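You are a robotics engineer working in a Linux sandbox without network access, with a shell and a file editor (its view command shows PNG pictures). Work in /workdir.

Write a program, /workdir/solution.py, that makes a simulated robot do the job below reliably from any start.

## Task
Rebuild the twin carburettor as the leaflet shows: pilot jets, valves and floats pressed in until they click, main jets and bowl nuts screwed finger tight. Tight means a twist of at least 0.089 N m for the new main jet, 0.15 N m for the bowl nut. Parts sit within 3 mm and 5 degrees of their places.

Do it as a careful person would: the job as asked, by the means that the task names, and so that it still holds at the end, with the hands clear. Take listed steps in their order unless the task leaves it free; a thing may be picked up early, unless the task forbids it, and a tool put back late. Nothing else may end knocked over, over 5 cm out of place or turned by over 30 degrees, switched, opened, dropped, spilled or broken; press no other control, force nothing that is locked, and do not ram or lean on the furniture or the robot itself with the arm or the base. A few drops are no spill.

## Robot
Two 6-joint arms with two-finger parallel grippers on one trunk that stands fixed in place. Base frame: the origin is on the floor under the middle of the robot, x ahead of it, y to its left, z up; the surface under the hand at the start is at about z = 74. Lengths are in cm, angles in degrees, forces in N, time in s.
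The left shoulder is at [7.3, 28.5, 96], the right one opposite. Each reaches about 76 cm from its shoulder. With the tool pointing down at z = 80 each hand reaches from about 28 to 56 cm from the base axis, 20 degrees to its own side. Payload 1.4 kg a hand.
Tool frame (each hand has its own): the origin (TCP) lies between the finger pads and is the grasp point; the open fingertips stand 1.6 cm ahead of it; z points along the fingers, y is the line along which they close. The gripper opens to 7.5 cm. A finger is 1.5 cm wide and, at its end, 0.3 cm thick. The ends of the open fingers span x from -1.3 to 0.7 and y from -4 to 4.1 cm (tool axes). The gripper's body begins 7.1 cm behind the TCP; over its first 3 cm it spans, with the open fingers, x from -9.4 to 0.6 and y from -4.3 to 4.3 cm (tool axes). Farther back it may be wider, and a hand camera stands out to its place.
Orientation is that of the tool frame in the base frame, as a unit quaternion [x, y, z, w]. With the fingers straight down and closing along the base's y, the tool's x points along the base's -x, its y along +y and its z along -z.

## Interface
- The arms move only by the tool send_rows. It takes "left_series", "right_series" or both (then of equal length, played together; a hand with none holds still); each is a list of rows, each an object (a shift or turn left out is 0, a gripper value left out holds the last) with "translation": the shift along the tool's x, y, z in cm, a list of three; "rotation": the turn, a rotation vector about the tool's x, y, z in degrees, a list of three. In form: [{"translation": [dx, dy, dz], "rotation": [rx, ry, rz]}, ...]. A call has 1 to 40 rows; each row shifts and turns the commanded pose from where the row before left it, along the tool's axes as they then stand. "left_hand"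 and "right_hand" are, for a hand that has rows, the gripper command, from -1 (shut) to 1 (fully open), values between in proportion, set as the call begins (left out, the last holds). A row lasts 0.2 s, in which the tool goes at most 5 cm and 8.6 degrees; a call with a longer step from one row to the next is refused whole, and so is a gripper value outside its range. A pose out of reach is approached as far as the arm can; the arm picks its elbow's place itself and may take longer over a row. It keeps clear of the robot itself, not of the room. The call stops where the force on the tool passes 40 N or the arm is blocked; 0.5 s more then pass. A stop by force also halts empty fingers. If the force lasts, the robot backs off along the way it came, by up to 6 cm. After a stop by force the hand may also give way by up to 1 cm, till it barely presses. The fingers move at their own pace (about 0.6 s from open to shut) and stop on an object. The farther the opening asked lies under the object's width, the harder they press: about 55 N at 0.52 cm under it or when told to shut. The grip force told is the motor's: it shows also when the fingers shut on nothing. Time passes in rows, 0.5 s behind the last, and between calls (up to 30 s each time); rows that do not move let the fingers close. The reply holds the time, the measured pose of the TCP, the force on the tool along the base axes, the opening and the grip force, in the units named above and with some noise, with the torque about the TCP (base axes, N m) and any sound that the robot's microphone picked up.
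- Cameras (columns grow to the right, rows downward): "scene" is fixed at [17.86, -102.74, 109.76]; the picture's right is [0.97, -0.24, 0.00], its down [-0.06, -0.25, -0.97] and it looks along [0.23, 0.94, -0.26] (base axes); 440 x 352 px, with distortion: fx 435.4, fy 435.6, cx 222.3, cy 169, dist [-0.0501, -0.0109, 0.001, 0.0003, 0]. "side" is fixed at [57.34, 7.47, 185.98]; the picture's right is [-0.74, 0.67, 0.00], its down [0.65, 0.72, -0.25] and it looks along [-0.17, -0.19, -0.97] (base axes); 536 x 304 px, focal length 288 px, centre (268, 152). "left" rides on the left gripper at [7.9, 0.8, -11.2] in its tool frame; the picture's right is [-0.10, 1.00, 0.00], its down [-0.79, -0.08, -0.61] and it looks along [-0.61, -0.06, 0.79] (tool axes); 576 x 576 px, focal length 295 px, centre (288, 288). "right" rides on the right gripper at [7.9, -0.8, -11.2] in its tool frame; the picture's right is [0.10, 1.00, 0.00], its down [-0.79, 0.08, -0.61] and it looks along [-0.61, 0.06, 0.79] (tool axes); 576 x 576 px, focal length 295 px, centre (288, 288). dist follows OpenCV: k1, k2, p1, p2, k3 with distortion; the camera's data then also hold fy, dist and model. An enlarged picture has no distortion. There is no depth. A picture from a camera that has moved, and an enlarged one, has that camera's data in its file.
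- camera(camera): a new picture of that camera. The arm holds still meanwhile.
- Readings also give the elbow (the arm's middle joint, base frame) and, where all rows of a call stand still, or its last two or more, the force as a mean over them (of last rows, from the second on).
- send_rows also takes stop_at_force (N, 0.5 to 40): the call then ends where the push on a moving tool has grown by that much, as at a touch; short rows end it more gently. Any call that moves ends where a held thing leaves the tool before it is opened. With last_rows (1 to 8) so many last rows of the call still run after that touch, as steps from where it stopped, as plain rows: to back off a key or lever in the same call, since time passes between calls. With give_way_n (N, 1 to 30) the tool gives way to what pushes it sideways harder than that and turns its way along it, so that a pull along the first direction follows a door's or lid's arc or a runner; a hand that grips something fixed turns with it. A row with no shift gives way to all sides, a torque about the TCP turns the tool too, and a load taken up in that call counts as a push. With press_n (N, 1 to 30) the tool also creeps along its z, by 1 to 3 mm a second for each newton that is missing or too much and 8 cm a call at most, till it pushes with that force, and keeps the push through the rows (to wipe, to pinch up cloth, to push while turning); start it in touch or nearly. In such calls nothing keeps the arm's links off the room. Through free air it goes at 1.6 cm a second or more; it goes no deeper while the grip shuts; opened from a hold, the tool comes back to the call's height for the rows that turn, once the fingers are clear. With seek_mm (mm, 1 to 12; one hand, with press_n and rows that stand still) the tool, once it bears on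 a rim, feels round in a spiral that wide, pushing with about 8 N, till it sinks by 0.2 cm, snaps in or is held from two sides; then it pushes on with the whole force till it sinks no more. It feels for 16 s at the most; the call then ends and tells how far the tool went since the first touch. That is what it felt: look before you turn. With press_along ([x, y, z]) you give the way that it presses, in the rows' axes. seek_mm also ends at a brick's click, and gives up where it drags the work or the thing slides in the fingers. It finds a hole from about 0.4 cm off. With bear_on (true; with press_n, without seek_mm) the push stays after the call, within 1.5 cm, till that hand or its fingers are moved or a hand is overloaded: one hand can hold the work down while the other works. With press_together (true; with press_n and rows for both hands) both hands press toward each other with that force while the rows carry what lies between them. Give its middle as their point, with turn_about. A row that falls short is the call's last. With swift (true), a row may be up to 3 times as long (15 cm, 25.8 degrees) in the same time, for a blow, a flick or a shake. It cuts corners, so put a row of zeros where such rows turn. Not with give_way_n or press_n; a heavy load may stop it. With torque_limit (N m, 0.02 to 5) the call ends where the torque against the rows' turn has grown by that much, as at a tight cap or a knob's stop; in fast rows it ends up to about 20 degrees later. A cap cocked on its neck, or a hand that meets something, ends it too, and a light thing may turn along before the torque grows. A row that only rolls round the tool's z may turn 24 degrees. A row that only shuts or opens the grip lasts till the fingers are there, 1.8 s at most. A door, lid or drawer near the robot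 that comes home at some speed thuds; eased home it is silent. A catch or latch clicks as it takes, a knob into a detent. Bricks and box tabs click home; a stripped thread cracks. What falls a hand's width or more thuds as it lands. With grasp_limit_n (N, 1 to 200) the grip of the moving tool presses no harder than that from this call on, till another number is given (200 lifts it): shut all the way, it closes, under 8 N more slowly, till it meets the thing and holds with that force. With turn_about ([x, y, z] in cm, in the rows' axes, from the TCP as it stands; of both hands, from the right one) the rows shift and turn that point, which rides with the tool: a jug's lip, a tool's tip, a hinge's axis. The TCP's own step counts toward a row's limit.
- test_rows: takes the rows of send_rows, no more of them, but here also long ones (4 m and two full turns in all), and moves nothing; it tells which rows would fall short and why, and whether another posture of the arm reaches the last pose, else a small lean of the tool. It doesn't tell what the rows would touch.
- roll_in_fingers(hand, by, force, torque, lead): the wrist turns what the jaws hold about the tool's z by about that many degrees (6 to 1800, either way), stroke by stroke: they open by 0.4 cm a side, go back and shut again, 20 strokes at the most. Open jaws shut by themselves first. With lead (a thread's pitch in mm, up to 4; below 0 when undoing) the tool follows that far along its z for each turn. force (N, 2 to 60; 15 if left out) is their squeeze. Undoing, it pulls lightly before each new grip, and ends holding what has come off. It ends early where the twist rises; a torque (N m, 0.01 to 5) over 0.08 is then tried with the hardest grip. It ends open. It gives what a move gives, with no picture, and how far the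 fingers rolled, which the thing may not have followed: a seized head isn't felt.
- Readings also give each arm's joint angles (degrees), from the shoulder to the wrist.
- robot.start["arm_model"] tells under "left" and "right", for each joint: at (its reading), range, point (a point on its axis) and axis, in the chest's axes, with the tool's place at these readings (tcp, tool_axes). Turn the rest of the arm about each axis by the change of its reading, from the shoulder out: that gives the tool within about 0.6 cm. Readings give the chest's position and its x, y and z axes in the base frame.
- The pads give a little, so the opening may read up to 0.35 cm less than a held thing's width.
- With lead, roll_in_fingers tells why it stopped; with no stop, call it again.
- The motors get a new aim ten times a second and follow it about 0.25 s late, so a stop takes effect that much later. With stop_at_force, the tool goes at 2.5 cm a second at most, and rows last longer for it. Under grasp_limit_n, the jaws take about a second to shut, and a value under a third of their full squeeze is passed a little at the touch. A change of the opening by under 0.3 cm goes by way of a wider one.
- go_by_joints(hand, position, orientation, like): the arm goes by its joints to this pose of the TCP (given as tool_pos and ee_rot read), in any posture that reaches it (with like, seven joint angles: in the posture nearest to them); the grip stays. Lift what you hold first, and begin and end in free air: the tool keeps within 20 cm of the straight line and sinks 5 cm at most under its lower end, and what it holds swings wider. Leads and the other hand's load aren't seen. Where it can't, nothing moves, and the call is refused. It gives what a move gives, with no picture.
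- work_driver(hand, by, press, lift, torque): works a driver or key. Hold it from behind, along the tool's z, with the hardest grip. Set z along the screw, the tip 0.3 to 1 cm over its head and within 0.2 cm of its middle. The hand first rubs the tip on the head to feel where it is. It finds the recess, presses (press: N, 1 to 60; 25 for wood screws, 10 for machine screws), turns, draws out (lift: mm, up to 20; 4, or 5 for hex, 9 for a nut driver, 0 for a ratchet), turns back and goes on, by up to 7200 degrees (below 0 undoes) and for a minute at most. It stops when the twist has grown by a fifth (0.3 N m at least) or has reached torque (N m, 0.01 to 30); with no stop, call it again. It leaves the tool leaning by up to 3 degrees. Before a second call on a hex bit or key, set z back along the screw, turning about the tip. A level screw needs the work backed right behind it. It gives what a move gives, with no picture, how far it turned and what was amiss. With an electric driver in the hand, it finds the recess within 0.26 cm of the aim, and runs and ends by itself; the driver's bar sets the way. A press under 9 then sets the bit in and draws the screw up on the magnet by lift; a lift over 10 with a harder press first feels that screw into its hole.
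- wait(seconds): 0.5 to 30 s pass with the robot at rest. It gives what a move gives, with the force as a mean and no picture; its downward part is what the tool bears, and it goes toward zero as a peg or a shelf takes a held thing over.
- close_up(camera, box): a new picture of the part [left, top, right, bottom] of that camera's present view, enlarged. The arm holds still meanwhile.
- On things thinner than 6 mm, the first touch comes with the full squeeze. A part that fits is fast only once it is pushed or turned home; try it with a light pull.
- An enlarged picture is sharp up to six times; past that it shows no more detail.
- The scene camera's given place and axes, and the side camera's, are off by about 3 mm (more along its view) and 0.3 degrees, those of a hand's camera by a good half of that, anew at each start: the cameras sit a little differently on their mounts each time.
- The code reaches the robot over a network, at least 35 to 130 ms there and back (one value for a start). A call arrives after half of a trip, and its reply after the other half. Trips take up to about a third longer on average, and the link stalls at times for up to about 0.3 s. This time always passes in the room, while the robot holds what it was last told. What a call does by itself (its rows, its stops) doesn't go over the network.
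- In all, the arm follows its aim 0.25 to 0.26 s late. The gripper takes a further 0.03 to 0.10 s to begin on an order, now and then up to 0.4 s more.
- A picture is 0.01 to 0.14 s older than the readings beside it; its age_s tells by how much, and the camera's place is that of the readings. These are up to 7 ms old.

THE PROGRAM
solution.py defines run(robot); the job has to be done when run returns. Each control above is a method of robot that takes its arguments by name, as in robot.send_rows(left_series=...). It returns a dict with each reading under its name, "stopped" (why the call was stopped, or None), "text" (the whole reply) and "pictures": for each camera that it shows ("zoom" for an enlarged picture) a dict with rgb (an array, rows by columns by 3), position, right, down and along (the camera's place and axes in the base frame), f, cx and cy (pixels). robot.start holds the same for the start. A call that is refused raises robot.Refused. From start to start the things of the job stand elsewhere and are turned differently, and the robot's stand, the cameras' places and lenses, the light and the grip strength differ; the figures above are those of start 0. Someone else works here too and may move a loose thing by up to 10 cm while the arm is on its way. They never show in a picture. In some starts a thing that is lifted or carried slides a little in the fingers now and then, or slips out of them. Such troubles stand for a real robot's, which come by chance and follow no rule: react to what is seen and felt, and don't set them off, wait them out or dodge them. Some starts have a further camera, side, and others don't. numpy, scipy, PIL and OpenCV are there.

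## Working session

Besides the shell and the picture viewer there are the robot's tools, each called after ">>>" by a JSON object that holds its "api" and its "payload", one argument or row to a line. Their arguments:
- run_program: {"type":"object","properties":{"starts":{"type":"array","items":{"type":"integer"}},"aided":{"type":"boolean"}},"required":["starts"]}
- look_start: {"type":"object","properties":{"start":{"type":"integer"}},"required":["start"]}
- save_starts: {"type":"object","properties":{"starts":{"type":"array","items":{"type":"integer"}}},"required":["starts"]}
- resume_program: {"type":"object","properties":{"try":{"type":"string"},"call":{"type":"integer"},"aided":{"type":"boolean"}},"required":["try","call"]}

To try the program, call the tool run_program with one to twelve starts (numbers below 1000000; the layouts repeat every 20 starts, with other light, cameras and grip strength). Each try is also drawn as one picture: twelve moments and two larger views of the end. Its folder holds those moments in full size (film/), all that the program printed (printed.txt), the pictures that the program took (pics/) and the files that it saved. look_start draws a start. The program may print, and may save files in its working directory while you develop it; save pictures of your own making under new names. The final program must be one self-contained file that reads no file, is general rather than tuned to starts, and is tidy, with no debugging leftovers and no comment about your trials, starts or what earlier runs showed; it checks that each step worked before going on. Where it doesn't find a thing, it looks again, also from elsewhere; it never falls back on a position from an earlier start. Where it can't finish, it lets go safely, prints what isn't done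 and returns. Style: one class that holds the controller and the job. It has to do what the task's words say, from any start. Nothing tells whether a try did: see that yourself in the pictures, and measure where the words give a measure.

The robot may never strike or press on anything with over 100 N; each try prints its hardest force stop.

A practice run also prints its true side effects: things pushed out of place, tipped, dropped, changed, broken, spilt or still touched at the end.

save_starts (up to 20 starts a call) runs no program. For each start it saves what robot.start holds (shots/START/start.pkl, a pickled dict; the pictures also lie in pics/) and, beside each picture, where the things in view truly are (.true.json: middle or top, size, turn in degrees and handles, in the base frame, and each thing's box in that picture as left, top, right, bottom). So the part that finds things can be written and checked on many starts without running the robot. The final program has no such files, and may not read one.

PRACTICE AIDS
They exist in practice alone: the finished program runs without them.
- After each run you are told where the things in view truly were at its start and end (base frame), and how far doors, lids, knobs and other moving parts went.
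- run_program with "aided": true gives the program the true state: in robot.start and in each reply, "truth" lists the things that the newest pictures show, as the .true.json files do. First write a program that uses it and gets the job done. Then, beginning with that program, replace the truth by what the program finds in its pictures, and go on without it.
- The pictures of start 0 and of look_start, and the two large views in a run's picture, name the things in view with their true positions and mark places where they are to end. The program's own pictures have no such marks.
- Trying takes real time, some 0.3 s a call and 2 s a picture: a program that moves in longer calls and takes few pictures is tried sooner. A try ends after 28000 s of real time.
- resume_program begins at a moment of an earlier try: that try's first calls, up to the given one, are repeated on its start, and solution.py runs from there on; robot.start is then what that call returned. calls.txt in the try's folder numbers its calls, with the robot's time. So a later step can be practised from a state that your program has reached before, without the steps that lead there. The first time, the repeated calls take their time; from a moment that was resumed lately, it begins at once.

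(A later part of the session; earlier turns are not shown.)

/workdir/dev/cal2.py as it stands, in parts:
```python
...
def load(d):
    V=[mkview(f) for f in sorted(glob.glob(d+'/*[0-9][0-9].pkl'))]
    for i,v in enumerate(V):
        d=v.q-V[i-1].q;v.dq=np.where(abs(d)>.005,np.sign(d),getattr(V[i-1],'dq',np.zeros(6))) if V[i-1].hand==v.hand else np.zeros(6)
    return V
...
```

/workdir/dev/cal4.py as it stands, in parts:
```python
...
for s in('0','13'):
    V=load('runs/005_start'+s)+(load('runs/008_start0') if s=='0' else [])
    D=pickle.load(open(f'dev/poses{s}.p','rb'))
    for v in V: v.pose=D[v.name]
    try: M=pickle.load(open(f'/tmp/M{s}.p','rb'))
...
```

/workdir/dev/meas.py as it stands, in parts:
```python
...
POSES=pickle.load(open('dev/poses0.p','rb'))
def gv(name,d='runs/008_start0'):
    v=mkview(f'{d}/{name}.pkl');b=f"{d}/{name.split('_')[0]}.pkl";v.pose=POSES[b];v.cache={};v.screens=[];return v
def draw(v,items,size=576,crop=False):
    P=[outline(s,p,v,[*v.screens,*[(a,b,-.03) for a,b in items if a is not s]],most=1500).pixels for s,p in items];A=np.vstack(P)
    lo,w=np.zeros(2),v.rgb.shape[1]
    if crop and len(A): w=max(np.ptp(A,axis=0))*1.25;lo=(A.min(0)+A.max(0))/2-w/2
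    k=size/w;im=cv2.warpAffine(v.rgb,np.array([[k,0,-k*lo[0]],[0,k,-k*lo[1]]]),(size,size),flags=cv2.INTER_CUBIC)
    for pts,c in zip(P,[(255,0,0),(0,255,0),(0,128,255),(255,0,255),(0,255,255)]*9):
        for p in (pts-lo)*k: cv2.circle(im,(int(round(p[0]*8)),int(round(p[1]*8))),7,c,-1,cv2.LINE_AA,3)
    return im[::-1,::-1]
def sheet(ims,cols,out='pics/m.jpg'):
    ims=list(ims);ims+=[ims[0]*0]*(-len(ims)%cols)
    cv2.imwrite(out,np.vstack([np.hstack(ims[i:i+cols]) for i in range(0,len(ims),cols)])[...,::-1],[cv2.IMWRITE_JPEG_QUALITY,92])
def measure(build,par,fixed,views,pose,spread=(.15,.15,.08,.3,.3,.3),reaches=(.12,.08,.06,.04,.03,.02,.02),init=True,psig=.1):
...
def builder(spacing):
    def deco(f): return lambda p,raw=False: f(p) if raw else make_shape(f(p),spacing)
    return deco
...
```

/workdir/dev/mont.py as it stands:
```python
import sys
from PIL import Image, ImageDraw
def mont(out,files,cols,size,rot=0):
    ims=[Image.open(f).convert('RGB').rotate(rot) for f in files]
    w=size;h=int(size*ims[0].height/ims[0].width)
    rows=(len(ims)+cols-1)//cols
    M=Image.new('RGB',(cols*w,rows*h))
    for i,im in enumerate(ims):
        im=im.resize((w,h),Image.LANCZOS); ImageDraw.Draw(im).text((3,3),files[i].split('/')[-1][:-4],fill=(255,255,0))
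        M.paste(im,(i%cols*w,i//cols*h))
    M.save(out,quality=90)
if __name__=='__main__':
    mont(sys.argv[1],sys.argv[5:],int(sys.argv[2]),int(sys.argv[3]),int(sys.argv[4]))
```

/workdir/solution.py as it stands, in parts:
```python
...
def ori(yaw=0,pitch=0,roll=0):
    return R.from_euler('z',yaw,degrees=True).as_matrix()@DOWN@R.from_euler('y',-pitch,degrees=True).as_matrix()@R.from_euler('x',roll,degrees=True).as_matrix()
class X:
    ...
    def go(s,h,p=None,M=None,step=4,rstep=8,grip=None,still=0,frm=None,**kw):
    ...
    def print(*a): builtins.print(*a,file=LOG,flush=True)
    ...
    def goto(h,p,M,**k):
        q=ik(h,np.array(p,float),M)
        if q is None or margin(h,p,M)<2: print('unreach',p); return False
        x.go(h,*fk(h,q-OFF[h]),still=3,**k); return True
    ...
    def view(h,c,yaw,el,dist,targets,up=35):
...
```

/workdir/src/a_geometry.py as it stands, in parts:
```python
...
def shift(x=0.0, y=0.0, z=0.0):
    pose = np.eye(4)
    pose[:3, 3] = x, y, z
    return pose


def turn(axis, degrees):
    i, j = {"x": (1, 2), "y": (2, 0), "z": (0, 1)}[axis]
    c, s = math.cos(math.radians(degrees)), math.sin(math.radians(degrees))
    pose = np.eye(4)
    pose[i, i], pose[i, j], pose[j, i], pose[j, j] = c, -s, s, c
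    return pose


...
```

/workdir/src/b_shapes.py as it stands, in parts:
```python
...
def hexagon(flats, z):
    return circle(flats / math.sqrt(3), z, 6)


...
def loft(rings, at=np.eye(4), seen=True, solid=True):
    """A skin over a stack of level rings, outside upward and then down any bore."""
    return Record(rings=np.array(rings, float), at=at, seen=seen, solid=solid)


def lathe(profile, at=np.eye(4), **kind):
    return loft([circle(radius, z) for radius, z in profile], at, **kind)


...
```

```bash
cd /workdir
python - <<'EOF'
import pickle
d=pickle.load(open('runs/008_start0/right55_tube.pkl','rb'))
print({k:v for k,v in d['read'].items() if k not in('truth',)})
print({k:v for k,v in d['pic'].items() if k!='rgb'})
EOF
sed -n '/^def run/,$p' solution.py; python dev/mont.py pics/m.jpg 4 400 180 runs/008_start0/left7[1359]_hand.png runs/008_start0/left7[1359]_tip.png runs/008_start0/right7[248]_own.png runs/008_start0/right82.png
```

```text
{'stopped': None, 'text': "clock: 27.7\nleft_tool_pos: [21.85, 38.11, 98.84]\nleft_ee_rot: [0.0, 1.0, 0.004, 0.002]\nleft_contact_force: [-0.6, 0.6, -0.5]\nleft_mean force: [-0.12, -0.12, -0.03]\nleft_ft_torque: [-0.02, -0.01, -0.03]\nleft_opening: 7.51\nleft_gripper_force: 0.0\nleft_joint angles: [-21.7, -12.1, 0.0, 113.4, 78.4, 90.2, -21.7]\nleft_elbow: [2.7, 28.7, 121.81]\nright_tool_pos: [40.5, -44.83, 85.79]\nright_ee_rot: [0.211, 0.818, -0.126, 0.52]\nright_contact_force: [0.9, 0.9, 0.5]\nright_mean force: [0.24, 0.3, 0.49]\nright_ft_torque: [-0.02, -0.02, -0.03]\nright_opening: 7.51\nright_gripper_force: 0.1\nright_joint angles: [-20.8, 7.9, 0.0, 157.0, -49.5, 96.6, 4.0]\nright_elbow: [11.3, -31.99, 122.1]\nright joints allow a turn about the tool's z of: [110.0, -120.0]\nchest position: [-0.02, 0.01, 96.0]\nchest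 axes: [[1.0, 0.0, 0.0], [0.0, 1.0, 0.0], [0.0, 0.0, 1.0]]", 'clock': 27.7, 'left_tool_pos': [21.85, 38.11, 98.84], 'left_ee_rot': [0.0, 1.0, 0.004, 0.002], 'left_contact_force': [-0.6, 0.6, -0.5], 'left_mean force': [-0.12, -0.12, -0.03], 'left_ft_torque': [-0.02, -0.01, -0.03], 'left_opening': 7.51, 'left_gripper_force': 0.0, 'left_joint angles': [-21.7, -12.1, 0.0, 113.4, 78.4, 90.2, -21.7], 'left_elbow': [2.7, 28.7, 121.81], 'right_tool_pos': [40.5, -44.83, 85.79], 'right_ee_rot': [0.211, 0.818, -0.126, 0.52], 'right_contact_force': [0.9, 0.9, 0.5], 'right_mean force': [0.24, 0.3, 0.49], 'right_ft_torque': [-0.02, -0.02, -0.03], 'right_opening': 7.51, 'right_gripper_force': 0.1, 'right_joint angles': [-20.8, 7.9, 0.0, 157.0, -49.5, 96.6, 4.0], 'right_elbow': [11.3, -31.99, 122.1], "right joints allow a turn about the tool's z of": [110.0, -120.0], 'chest position': [-0.02, 0.01, 96.0], 'chest axes': [[1.0, 0.0, 0.0], [0.0, 1.0, 0.0], [0.0, 0.0, 1.0]]}
{'position': array([ 28.26, -38.97,  83.45]), 'right': array([ 0.4384,  0.8957, -0.0743]), 'down': array([-0.1597,  0.1591,  0.9743]), 'along': array([ 0.8845, -0.4154,  0.2128]), 'f': 1515.3, 'cx': 231.4, 'cy': 1481.1, 'age_s': 0.048}
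def run(robot):
    x=X(robot); T=robot.start['truth']; N=[50]
    def goto(h,p,M,**k):
        q=ik(h,np.array(p,float),M)
        if q is None or margin(h,p,M)<2: print('unreach',p); return False
        x.go(h,*fk(h,q-OFF[h]),still=3,**k); return True
    def true_pic(h,p):
        pr,Mr=x.pose(h);pt,Mt=fk(h,ik(h,pr,Mr)+OFF[h]);D=Mt@Mr.T
        return dict(p,position=pt+D@(p['position']-pr),right=D@p['right'],down=D@p['down'],along=D@p['along'])
    def shoot(h,targets):
        n=N[0];N[0]+=1
        p=true_pic(h,x.pic(h,f'{h}{n}'))
        for name,c,size in targets:
            w=int(np.clip(size*295/((np.array(c)-p['position'])@p['along']),96,576))
            x.pic(h,f'{h}{n}_{name}',boxat(proj(p,c),w))
    def view(h,c,yaw,el,dist,targets,up=35):
        # camera at elevation el, target 'up' degrees above the picture's middle
        M=ori(yaw,52.4+up-el);d=rz(np.radians(yaw))@[np.cos(np.radians(el)),0,-np.sin(np.radians(el))]
        p=np.array(c)-d*dist-M@[7.9,0,-11.2]
        print('view',N[0],p)
        if p[2]<80.5 or (np.hypot(p[0]-48.5,p[1]+12.5)<18 and p[2]<89.5): print('low'); return
        p0=x.cmd[h][0]
        if p0[2]<92: x.go(h,[p0[0],p0[1],92])
        if not goto(h,[p[0],p[1],max(p[2],92)],M): return
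        if p[2]<92: goto(h,p,M)
        shoot(h,targets)
    x.go('left',[22,38,99])
    h='right'
    C=np.array([48.5,-12.5,84]);ax=np.array([np.cos(np.radians(-84)),np.sin(np.radians(-84)),0])
    ch=[('chR',C+5*ax,12),('chL',C-5*ax,12),('chRz',C+5*ax+[0,0,1],6)]
    for yaw,el in((6,88),(6,55),(6,25),(70,35),(85,22),(-40,50)): view(h,C+4*ax,yaw,el,21,ch)
    for name,k,size in(('tube',4,5),('main',12,4),('pilot',13,4),('valve',14,4),('float',15,8.5),('bowl',6,12),('gasket',5,12)):
        c=T[k]['centre']
        for yaw,el in((0,88),(-30 if name!='float' else 14,24),(-75,40) if size>6 else (0,50)):
            view(h,c,yaw,el,17,[(name,c,size)]+([('nut',[50.3,-52,76],6)] if name=='gasket' else []),up=38)
    x.go(h,[30,-25,95]);goto(h,[28,-20,99],ori(0,0))
    h='left';c=T[11]['centre']
    for yaw,el in((-20,88),(-20,22),(30,45)): view(h,c,yaw,el,17,[('nut',c,6)],up=38)
    x.go(h,[28,25,99])
    # the right gripper, seen by the left camera and by its own
    goto('left',[33,12,103],ori(-90,62))
    for yaw,g in((0,1),(0,-1),(88,-1),(88,1),(88,-.7),(-60,-.7)):
        goto('right',[33,-10,94],ori(yaw,0),grip=g)
        shoot('left',[('tip',[33,-10,95],7),('hand',[35,-10,104],30)])
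        shoot('right',[('own',[33,-10,93.5],4 if g<0 else 11)])
```

View /workdir/pics/m.jpg

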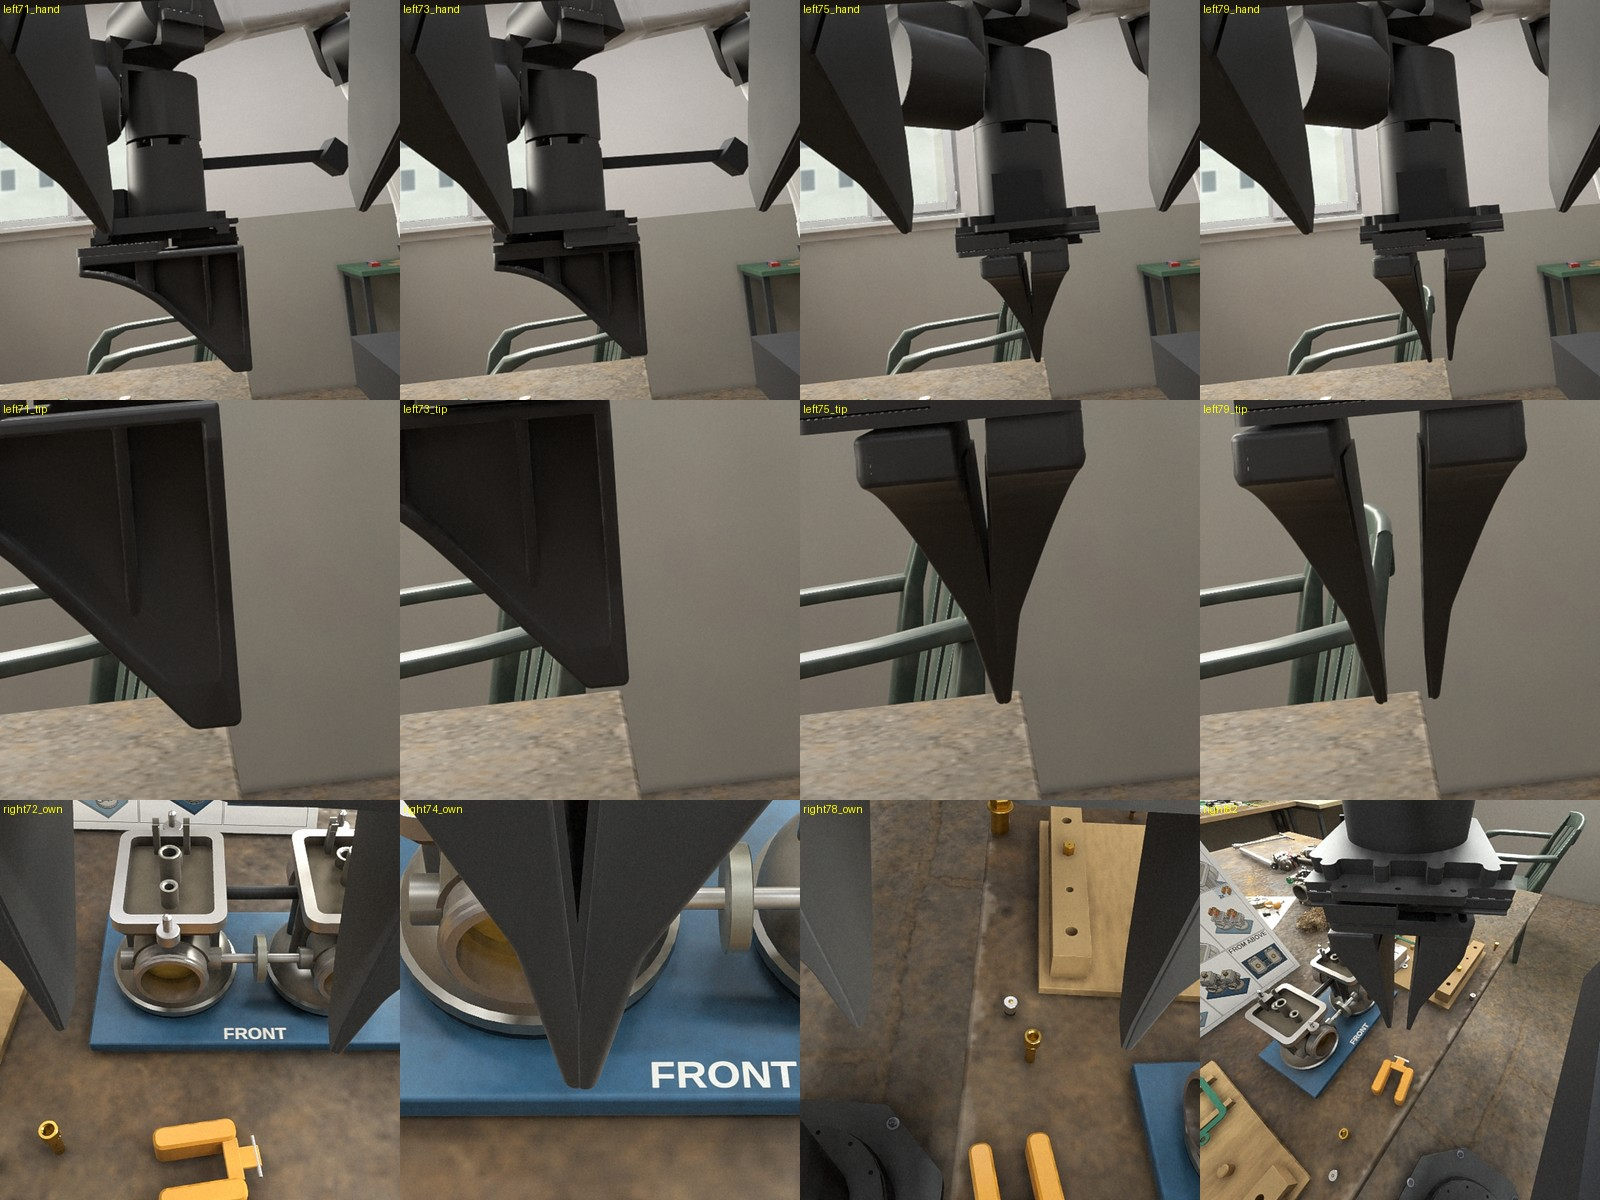

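```bash
cd /workdir && python - <<'EOF'
s=open('solution.py').read()
s=s[:s.index("    x.go('left',[22,38,99])")]
s+='''    h='left'
    names=dict(float=(10,8.5),bowl=(3,13),gasket=(2,13),pilot=(8,4),main=(7,4),nut=(11,6),valve=(9,4),tube=(1,5))
    def tg(*n): return [(k,T[names[k][0]]['centre'],names[k][1]) for k in n]
    for name,views in (('float',[(0,88,19),(0,55,20),(-15,27,22),(75,30,20),(-100,45,21),(50,65,19)]),('bowl',[(0,88,22),(0,50,22),(0,24,26),(-85,28,22),(45,50,24)]),('gasket',[(-20,88,23),(-10,50,23)]),
                       ('pilot',[(0,27,18),(60,30,17)]),('valve',[(-50,28,22),(30,35,20)]),('nut',[(-20,75,19),(-80,25,20)])):
        for yaw,el,d in views: view(h,T[names[name][0]]['centre'],yaw,el,d,tg(name)+(tg('tube') if name=='valve' else []),up=32 if name in('float','bowl','gasket') else 37)
    for yaw,el,d in((-20,85,36),(-70,45,34)): view(h,[46,11,75],yaw,el,d,[('tray',[46,11,75],30)],up=25)
    x.go(h,[28,25,99]);goto(h,[22,38,99],ori(0,0))
    for yaw,el,d in((6,85,32),(6,45,30),(6,20,27),(85,20,28),(50,30,30)): view('right',[48.5,-12.5,79],yaw,el,d,[('carb',[48.5,-12.5,79],27)],up=27)
'''
s=s.replace('N=[50]','N=[10]')
open('solution.py','w').write(s)
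EOF
grep -n OFF solution.py | head -2
```

```text
76:OFF={'left':np.radians([-0.36,0.71,-0.33,-1.27,1.41,5.16]),'right':np.radians([1.54,0.47,-0.02,-1.85,-3.21,0.53])}
82:        x.go(h,*fk(h,q-OFF[h]),still=3,**k); return True
```

>>> {"api": "run_program", "payload": {
  "starts": [0],
  "aided": true
}}

```text
start 0: the program ran to its end; ended at 113 s after 88 calls; force stops 0; side effects: none; picture: runs/009_start0/film.png
truly, at the start (base frame, cm): twin carburettor middle [48.5, -12.5, 80.2], turned -84.0 degrees; emulsion tube middle [34.5, -1.5, 75.6], turned 40.0 degrees; bowl gasket middle [52.8, 9.0, 75.9], turned -90.0 degrees; carburettor bowl middle [52.8, 19.0, 76.5], turned -90.0 degrees; emulsion tube middle [42.3, -45.9, 76.4], turned -88.0 degrees; bowl gasket middle [51.5, -41.1, 75.9], turned -89.0 degrees; carburettor bowl middle [51.3, -31.1, 76.5], turned -89.0 degrees; new main jet middle [37.2, 16.2, 77.5], turned -90.0 degrees; new pilot jet middle [44.2, 25.9, 75.1], turned 86.0 degrees; float valve middle [33.0, 2.1, 74.9], turned -16.0 degrees; carburettor float middle [53.0, 32.1, 75.2], turned 165.0 degrees; bowl nut middle [31.1, 23.2, 75.9], turned -47.0 degrees; new main jet middle [35.7, -34.2, 77.5], turned -89.0 degrees; new pilot jet middle [32.8, -49.2, 75.1], turned 151.0 degrees; float valve middle [31.0, -31.7, 74.9], turned -65.0 degrees; carburettor float middle [33.9, -10.6, 75.2], turned -166.0 degrees
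truly, at the end (base frame, cm): twin carburettor middle [48.5, -12.5, 80.2], turned -84.0 degrees; emulsion tube middle [34.5, -1.5, 75.6], turned 40.0 degrees; bowl gasket middle [52.8, 9.0, 75.9], turned -90.0 degrees; carburettor bowl middle [52.8, 19.0, 76.5], turned -90.0 degrees; emulsion tube middle [42.3, -45.9, 76.4], turned -88.0 degrees; bowl gasket middle [51.5, -41.1, 75.9], turned -89.0 degrees; carburettor bowl middle [51.3, -31.1, 76.5], turned -89.0 degrees; new main jet middle [37.2, 16.2, 77.5], turned -90.0 degrees; new pilot jet middle [44.2, 25.9, 75.1], turned 86.0 degrees; float valve middle [33.0, 2.1, 74.9], turned -16.0 degrees; carburettor float middle [53.0, 32.1, 75.2], turned 165.0 degrees; bowl nut middle [31.1, 23.2, 75.9], turned -47.0 degrees; new main jet middle [35.7, -34.2, 77.5], turned -89.0 degrees; new pilot jet middle [32.8, -49.2, 75.1], turned 151.0 degrees; float valve middle [31.0, -31.7, 74.9], turned -65.0 degrees; carburettor float middle [33.9, -10.6, 75.2], turned -166.0 degrees
```

```bash
cd /workdir && grep -E "low|unreach" runs/009_start0/log.txt | wc -l; python dev/mont.py pics/m.jpg 6 330 180 runs/009_start0/*_*.png
```

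```text
8
```

View /workdir/pics/m.jpg

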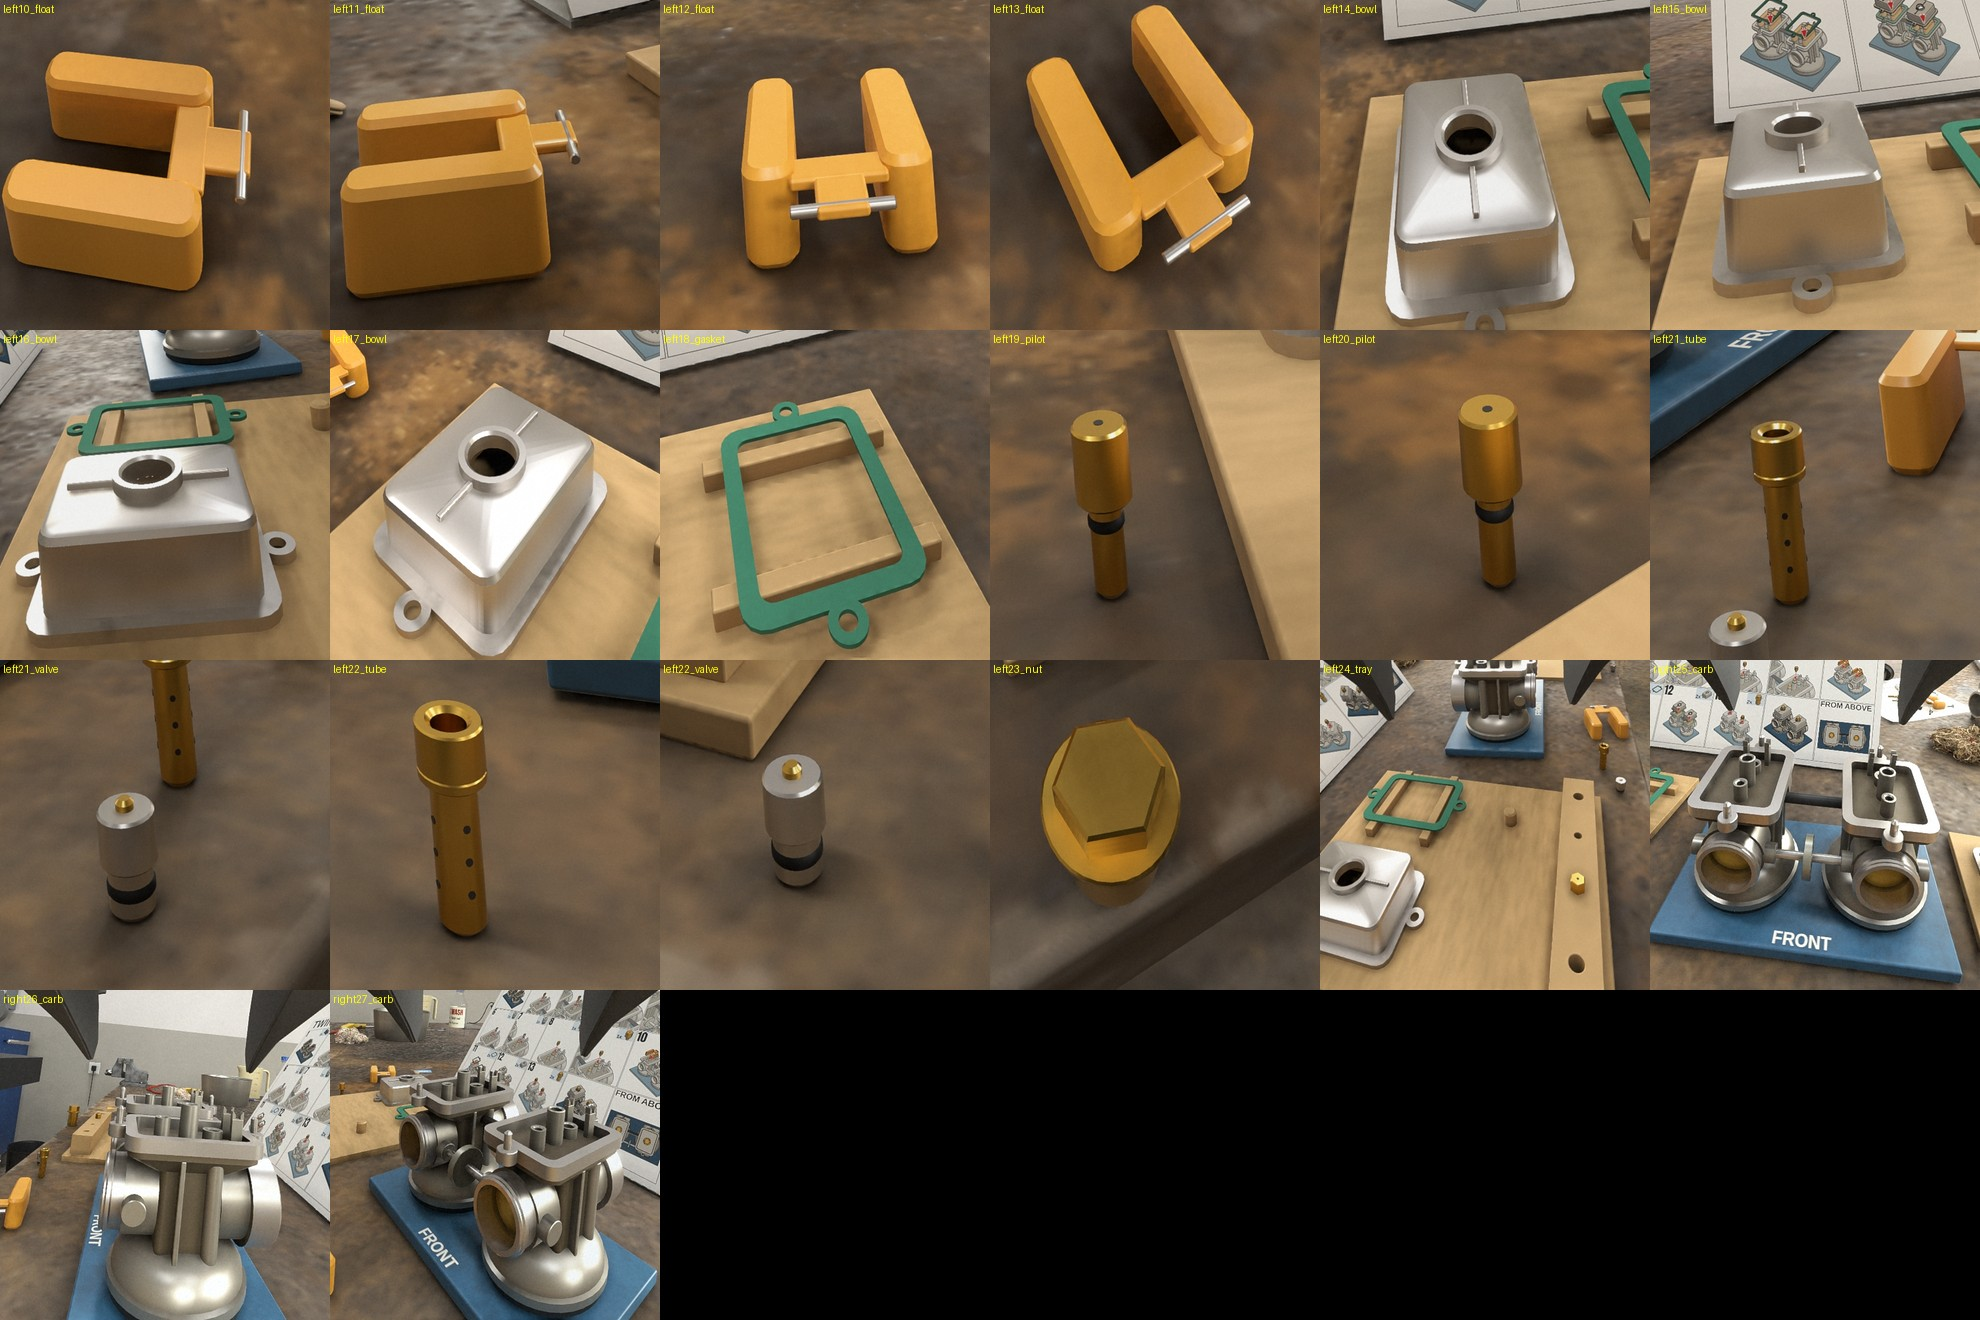

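```bash
cd /workdir && export OMP_NUM_THREADS=1 OPENBLAS_NUM_THREADS=1 && sed -i "s/(load('runs\/008_start0') if s=='0'/(load('runs\/008_start0')+load('runs\/009_start0') if s=='0'/" dev/cal4.py && rm /tmp/M0.p && python dev/cal5.py | head -3
sed -i "s/^def gv(name,d='runs\/008_start0'):/def gv(name):\n    d='runs\/008_start0' if int(re.findall(r'\\\\d+',name)[0])>=50 else 'runs\/009_start0'/" dev/meas.py
cat > dev/m_small.py <<'EOF'
import sys;sys.path[:0]=['src','dev']
from meas import *
out=[]
def do(f,par,fixed,vs,sp=(.3,.3,.15,.2,.2,.2),**k):
    V=[gv(n) for n,_ in vs];S,P,par=measure(f,par,fixed,V,[p for _,p in vs],spread=sp,reaches=(.07,.05,.04,.03,.02,.02,.02),psig=.03,**k)
    out.extend(draw(v,[(S,p)],400,True) for v,p in list(zip(V,P))[:3])
@builder(.04)
def tube(p): return [lathe([(p.r0,0),(p.r,p.z0),(p.r,p.z1),(p.rf,p.z1),(p.rf,p.z2),(p.rh,p.z3),(p.rh,p.h-p.c),(p.rh-p.c,p.h),(p.rm,p.h),(p.rb,p.h-p.d)])]
a,b=shift(34.5,-1.5,74),shift(42.3,-45.9,74.8)
do(tube,dict(r0=.26,r=.36,z0=.12,z1=2.4,rf=.53,z2=2.5,z3=2.53,rh=.5,h=3.2,c=.04,rm=.36,rb=.26,d=.1),['h'],[('left22_tube',a),('right55_tube',b),('right56_tube',b),('left21_tube',a)])
@builder(.04)
def pilot(p): return [lathe([(p.r0,0),(p.r,p.z0),(p.r,p.z1),(p.rh-.04,p.z1),(p.rh,p.z1+.04),(p.rh,p.h-p.c),(p.rh-p.c,p.h),(p.rm,p.h),(p.rm,p.h-.01)]),lathe([(p.ro,p.o0),(p.ro,p.o1)])]
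a,b=shift(44.2,25.9,74),shift(32.8,-49.2,74)
do(pilot,dict(r0=.16,r=.24,z0=.1,z1=1.3,rh=.4,h=2.2,c=.05,rm=.07,ro=.27,o0=.88,o1=1.05),['h'],[('left19_pilot',a),('right62_pilot',b),('right60_pilot',b),('left20_pilot',a)])
@builder(.04)
def valve(p): return [lathe([(p.r0,0),(p.r,p.z0),(p.r,p.z1),(p.rh-.04,p.z1),(p.rh,p.z1+.04),(p.rh,p.h-p.c),(p.rh-p.c,p.h),(p.rp,p.h),(p.rp,p.t-p.d),(p.rp-p.d,p.t)]),lathe([(p.ro,p.o0),(p.ro,p.o1)])]
a,b=shift(33,2.1,74),shift(31,-31.7,74)
do(valve,dict(r0=.28,r=.39,z0=.12,z1=.8,rh=.48,h=1.55,c=.05,rp=.15,t=1.7,d=.05,ro=.42,o0=.38,o1=.58),[],[('left21_valve',a),('right65_valve',b),('right63_valve',b),('left22_valve',a)])
@builder(.04)
def main(p): return [loft([hexagon(p.a,p.z),hexagon(p.a,p.h-p.c),hexagon(p.b,p.h)]),lathe([(p.r,p.h-.01),(p.r,p.h)])]
b=shift(35.7,-34.2,76.8)@turn('z',-89)
do(main,dict(a=.9,b=.8,z=.6,h=1.5,c=.05,r=.08),['h'],[(f'right{n}_main',b) for n in(57,58,59)],sp=(.3,.3,.15,.2,.2,2))
@builder(.06)
def nut(p): return [lathe([(p.r,0),(p.r,p.z1),(p.rf,p.z1),(p.rf,p.z2-p.cf),(p.rf-p.cf,p.z2)]),loft([hexagon(p.a,p.z2),hexagon(p.a,p.h-p.c),hexagon(p.b,p.h)])]
a=shift(31.1,23.2,74)@turn('z',-47)
do(nut,dict(r=.95,z1=2.8,rf=1.25,z2=2.95,cf=.04,a=1.7,b=1.55,h=3.9,c=.08),[],[(f'left{n}_nut',a) for n in(23,69,70)],sp=(.3,.3,.15,.2,.2,2))
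sheet(out,5)
EOF
python dev/m_small.py
```

```text
Traceback (most recent call last):
  File "/workdir/dev/cal5.py", line 1, in <module>
    exec(open('dev/cal4.py').read().split('def run')[0])
    ~~~~^^^^^^^^^^^^^^^^^^^^^^^^^^^^^^^^^^^^^^^^^^^^^^^^
  File "<string>", line 8, in <module>
KeyError: 'runs/009_start0/left10.pkl'
Traceback (most recent call last):
  File "/workdir/dev/m_small.py", line 10, in <module>
    do(tube,dict(r0=.26,r=.36,z0=.12,z1=2.4,rf=.53,z2=2.5,z3=2.53,rh=.5,h=3.2,c=.04,rm=.36,rb=.26,d=.1),['h'],[('left22_tube',a),('right55_tube',b),('right56_tube',b),('left21_tube',a)])
    ~~^^^^^^^^^^^^^^^^^^^^^^^^^^^^^^^^^^^^^^^^^^^^^^^^^^^^^^^^^^^^^^^^^^^^^^^^^^^^^^^^^^^^^^^^^^^^^^^^^^^^^^^^^^^^^^^^^^^^^^^^^^^^^^^^^^^^^^^^^^^^^^^^^^^^^^^^^^^^^^^^^^^^^^^^^^^^^^^^^^^^
  File "/workdir/dev/m_small.py", line 5, in do
    V=[gv(n) for n,_ in vs];S,P,par=measure(f,par,fixed,V,[p for _,p in vs],spread=sp,reaches=(.07,.05,.04,.03,.02,.02,.02),psig=.03,**k)
       ~~^^^
  File "/workdir/dev/meas.py", line 8, in gv
    v=mkview(f'{d}/{name}.pkl');b=f"{d}/{name.split('_')[0]}.pkl";v.pose=POSES[b];v.cache={};v.screens=[];return v
                                                                         ~~~~~^^^
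KeyError: 'runs/009_start0/left22.pkl'
```

View /workdir/pics/m.jpg

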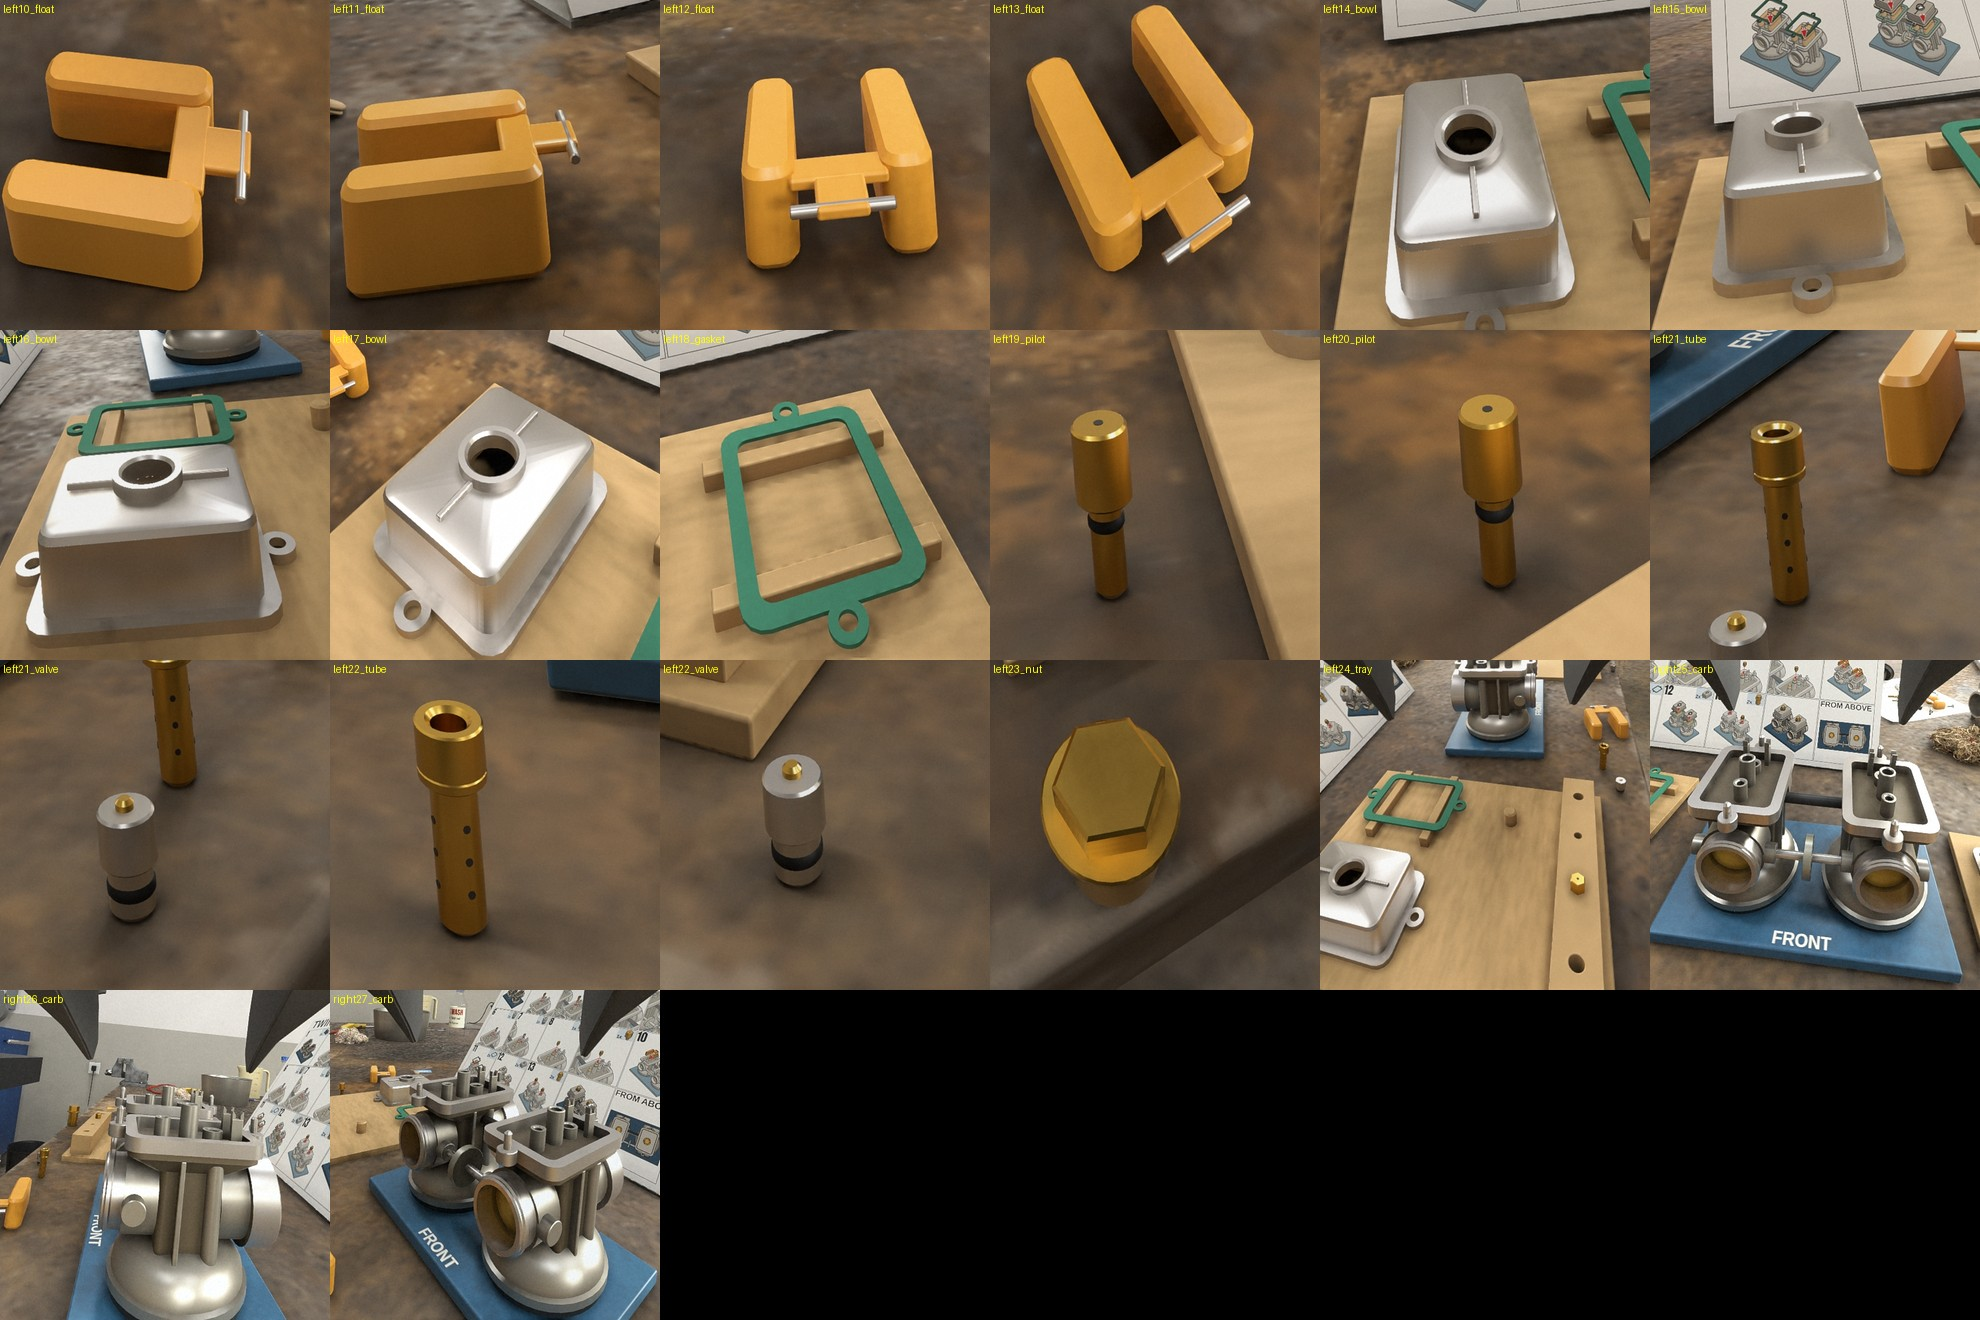

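```bash
cd /workdir && export OMP_NUM_THREADS=1 OPENBLAS_NUM_THREADS=1 && rm pics/m.jpg; sed -i "s/v.pose=D\[v.name\]/v.pose=D.get(v.name,forward(v.hand,v.q+np.radians([[-.37,.64,-.13,-1.73,1.4,5.33],[1.48,-.03,.18,-1.98,-3.28,.31]][v.hand=='right']))@shift(0,0,-.3)@MOUNT[v.hand])/" dev/cal4.py && python dev/cal5.py > /tmp/o; head -3 /tmp/o; python dev/m_small.py
```

```text
0 base gap mm 0.608
[[-0.03 -0.07 -0.27 -0.02 -0.04  0.02 -0.37  0.63 -0.11 -1.7   1.39  5.31 -0.11 -0.01 -0.   -0.02 -1.04  0.03  0.17  0.26]
 [ 0.06 -0.02 -0.4  -0.04 -0.03  0.    1.52 -0.07  0.2  -1.98 -3.29  0.3  -0.1   0.02 -0.02  0.14 -0.08 -0.    0.1   0.15]]
{'r0': 0.258, 'r': 0.371, 'z0': 0.101, 'z1': 2.35, 'rf': 0.539, 'z2': 2.507, 'z3': 2.538, 'rh': 0.542, 'h': 3.2, 'c': 0.031, 'rm': 0.357, 'rb': 0.244, 'd': 0.056} [0.709 0.784 0.637 0.74 ]
[[ 0.166  0.358  0.121  0.217  0.185 -0.024]
 [ 0.319  0.274 -0.043 -0.257  0.114  0.002]
 [ 0.478  0.035  0.132 -0.162  0.162  0.024]
 [ 0.277  0.727 -0.034 -0.572 -0.064  0.026]]
{'r0': 0.157, 'r': 0.232, 'z0': 0.113, 'z1': 1.261, 'rh': 0.411, 'h': 2.2, 'c': 0.041, 'rm': 0.072, 'ro': 0.259, 'o0': 0.904, 'o1': 1.058} [0.658 0.775 0.17  0.7  ]
[[-0.051  0.552  0.014  0.111 -0.094  0.007]
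 [ 0.465  0.005  0.245 -0.184  0.063 -0.002]
 [ 0.287  0.517  0.062 -0.202 -0.138  0.001]
 [ 0.288  0.172  0.068  0.55   0.127  0.006]]
{'r0': 0.281, 'r': 0.405, 'z0': 0.161, 'z1': 0.787, 'rh': 0.489, 'h': 1.578, 'c': 0.041, 'rp': 0.156, 't': 1.734, 'd': 0.06, 'ro': 0.405, 'o0': 0.381, 'o1': 0.575} [0.697 0.72  0.158 0.708]
[[ 0.062  0.971  0.124 -0.175  0.115  0.01 ]
 [ 0.283  0.017  0.232  0.03  -0.096  0.03 ]
 [ 0.516 -0.186 -0.235 -0.188 -0.119 -0.014]
 [ 0.17   0.266  0.166  0.316 -0.176 -0.002]]
{'a': 0.894, 'b': 0.774, 'z': 0.638, 'h': 1.5, 'c': 0.062, 'r': 0.081} [0.272 0.838 0.821]
[[-0.035 -0.218  0.029  0.215  0.008  0.509]
 [-0.22   0.309 -0.018  0.007  0.087  1.01 ]
 [-0.08   0.569  0.038  0.097 -0.038  0.751]]
{'r': 0.897, 'z1': 2.776, 'rf': 1.247, 'z2': 2.934, 'cf': 0.04, 'a': 1.693, 'b': 1.575, 'h': 3.933, 'c': 0.068} [0.781 0.873 0.738]
[[-0.056  0.689  0.064 -0.093  0.181 -0.023]
 [-0.015  0.722  0.034 -0.097  0.198 -0.165]
 [-0.146  0.615 -0.005  0.106  0.552  0.324]]
```

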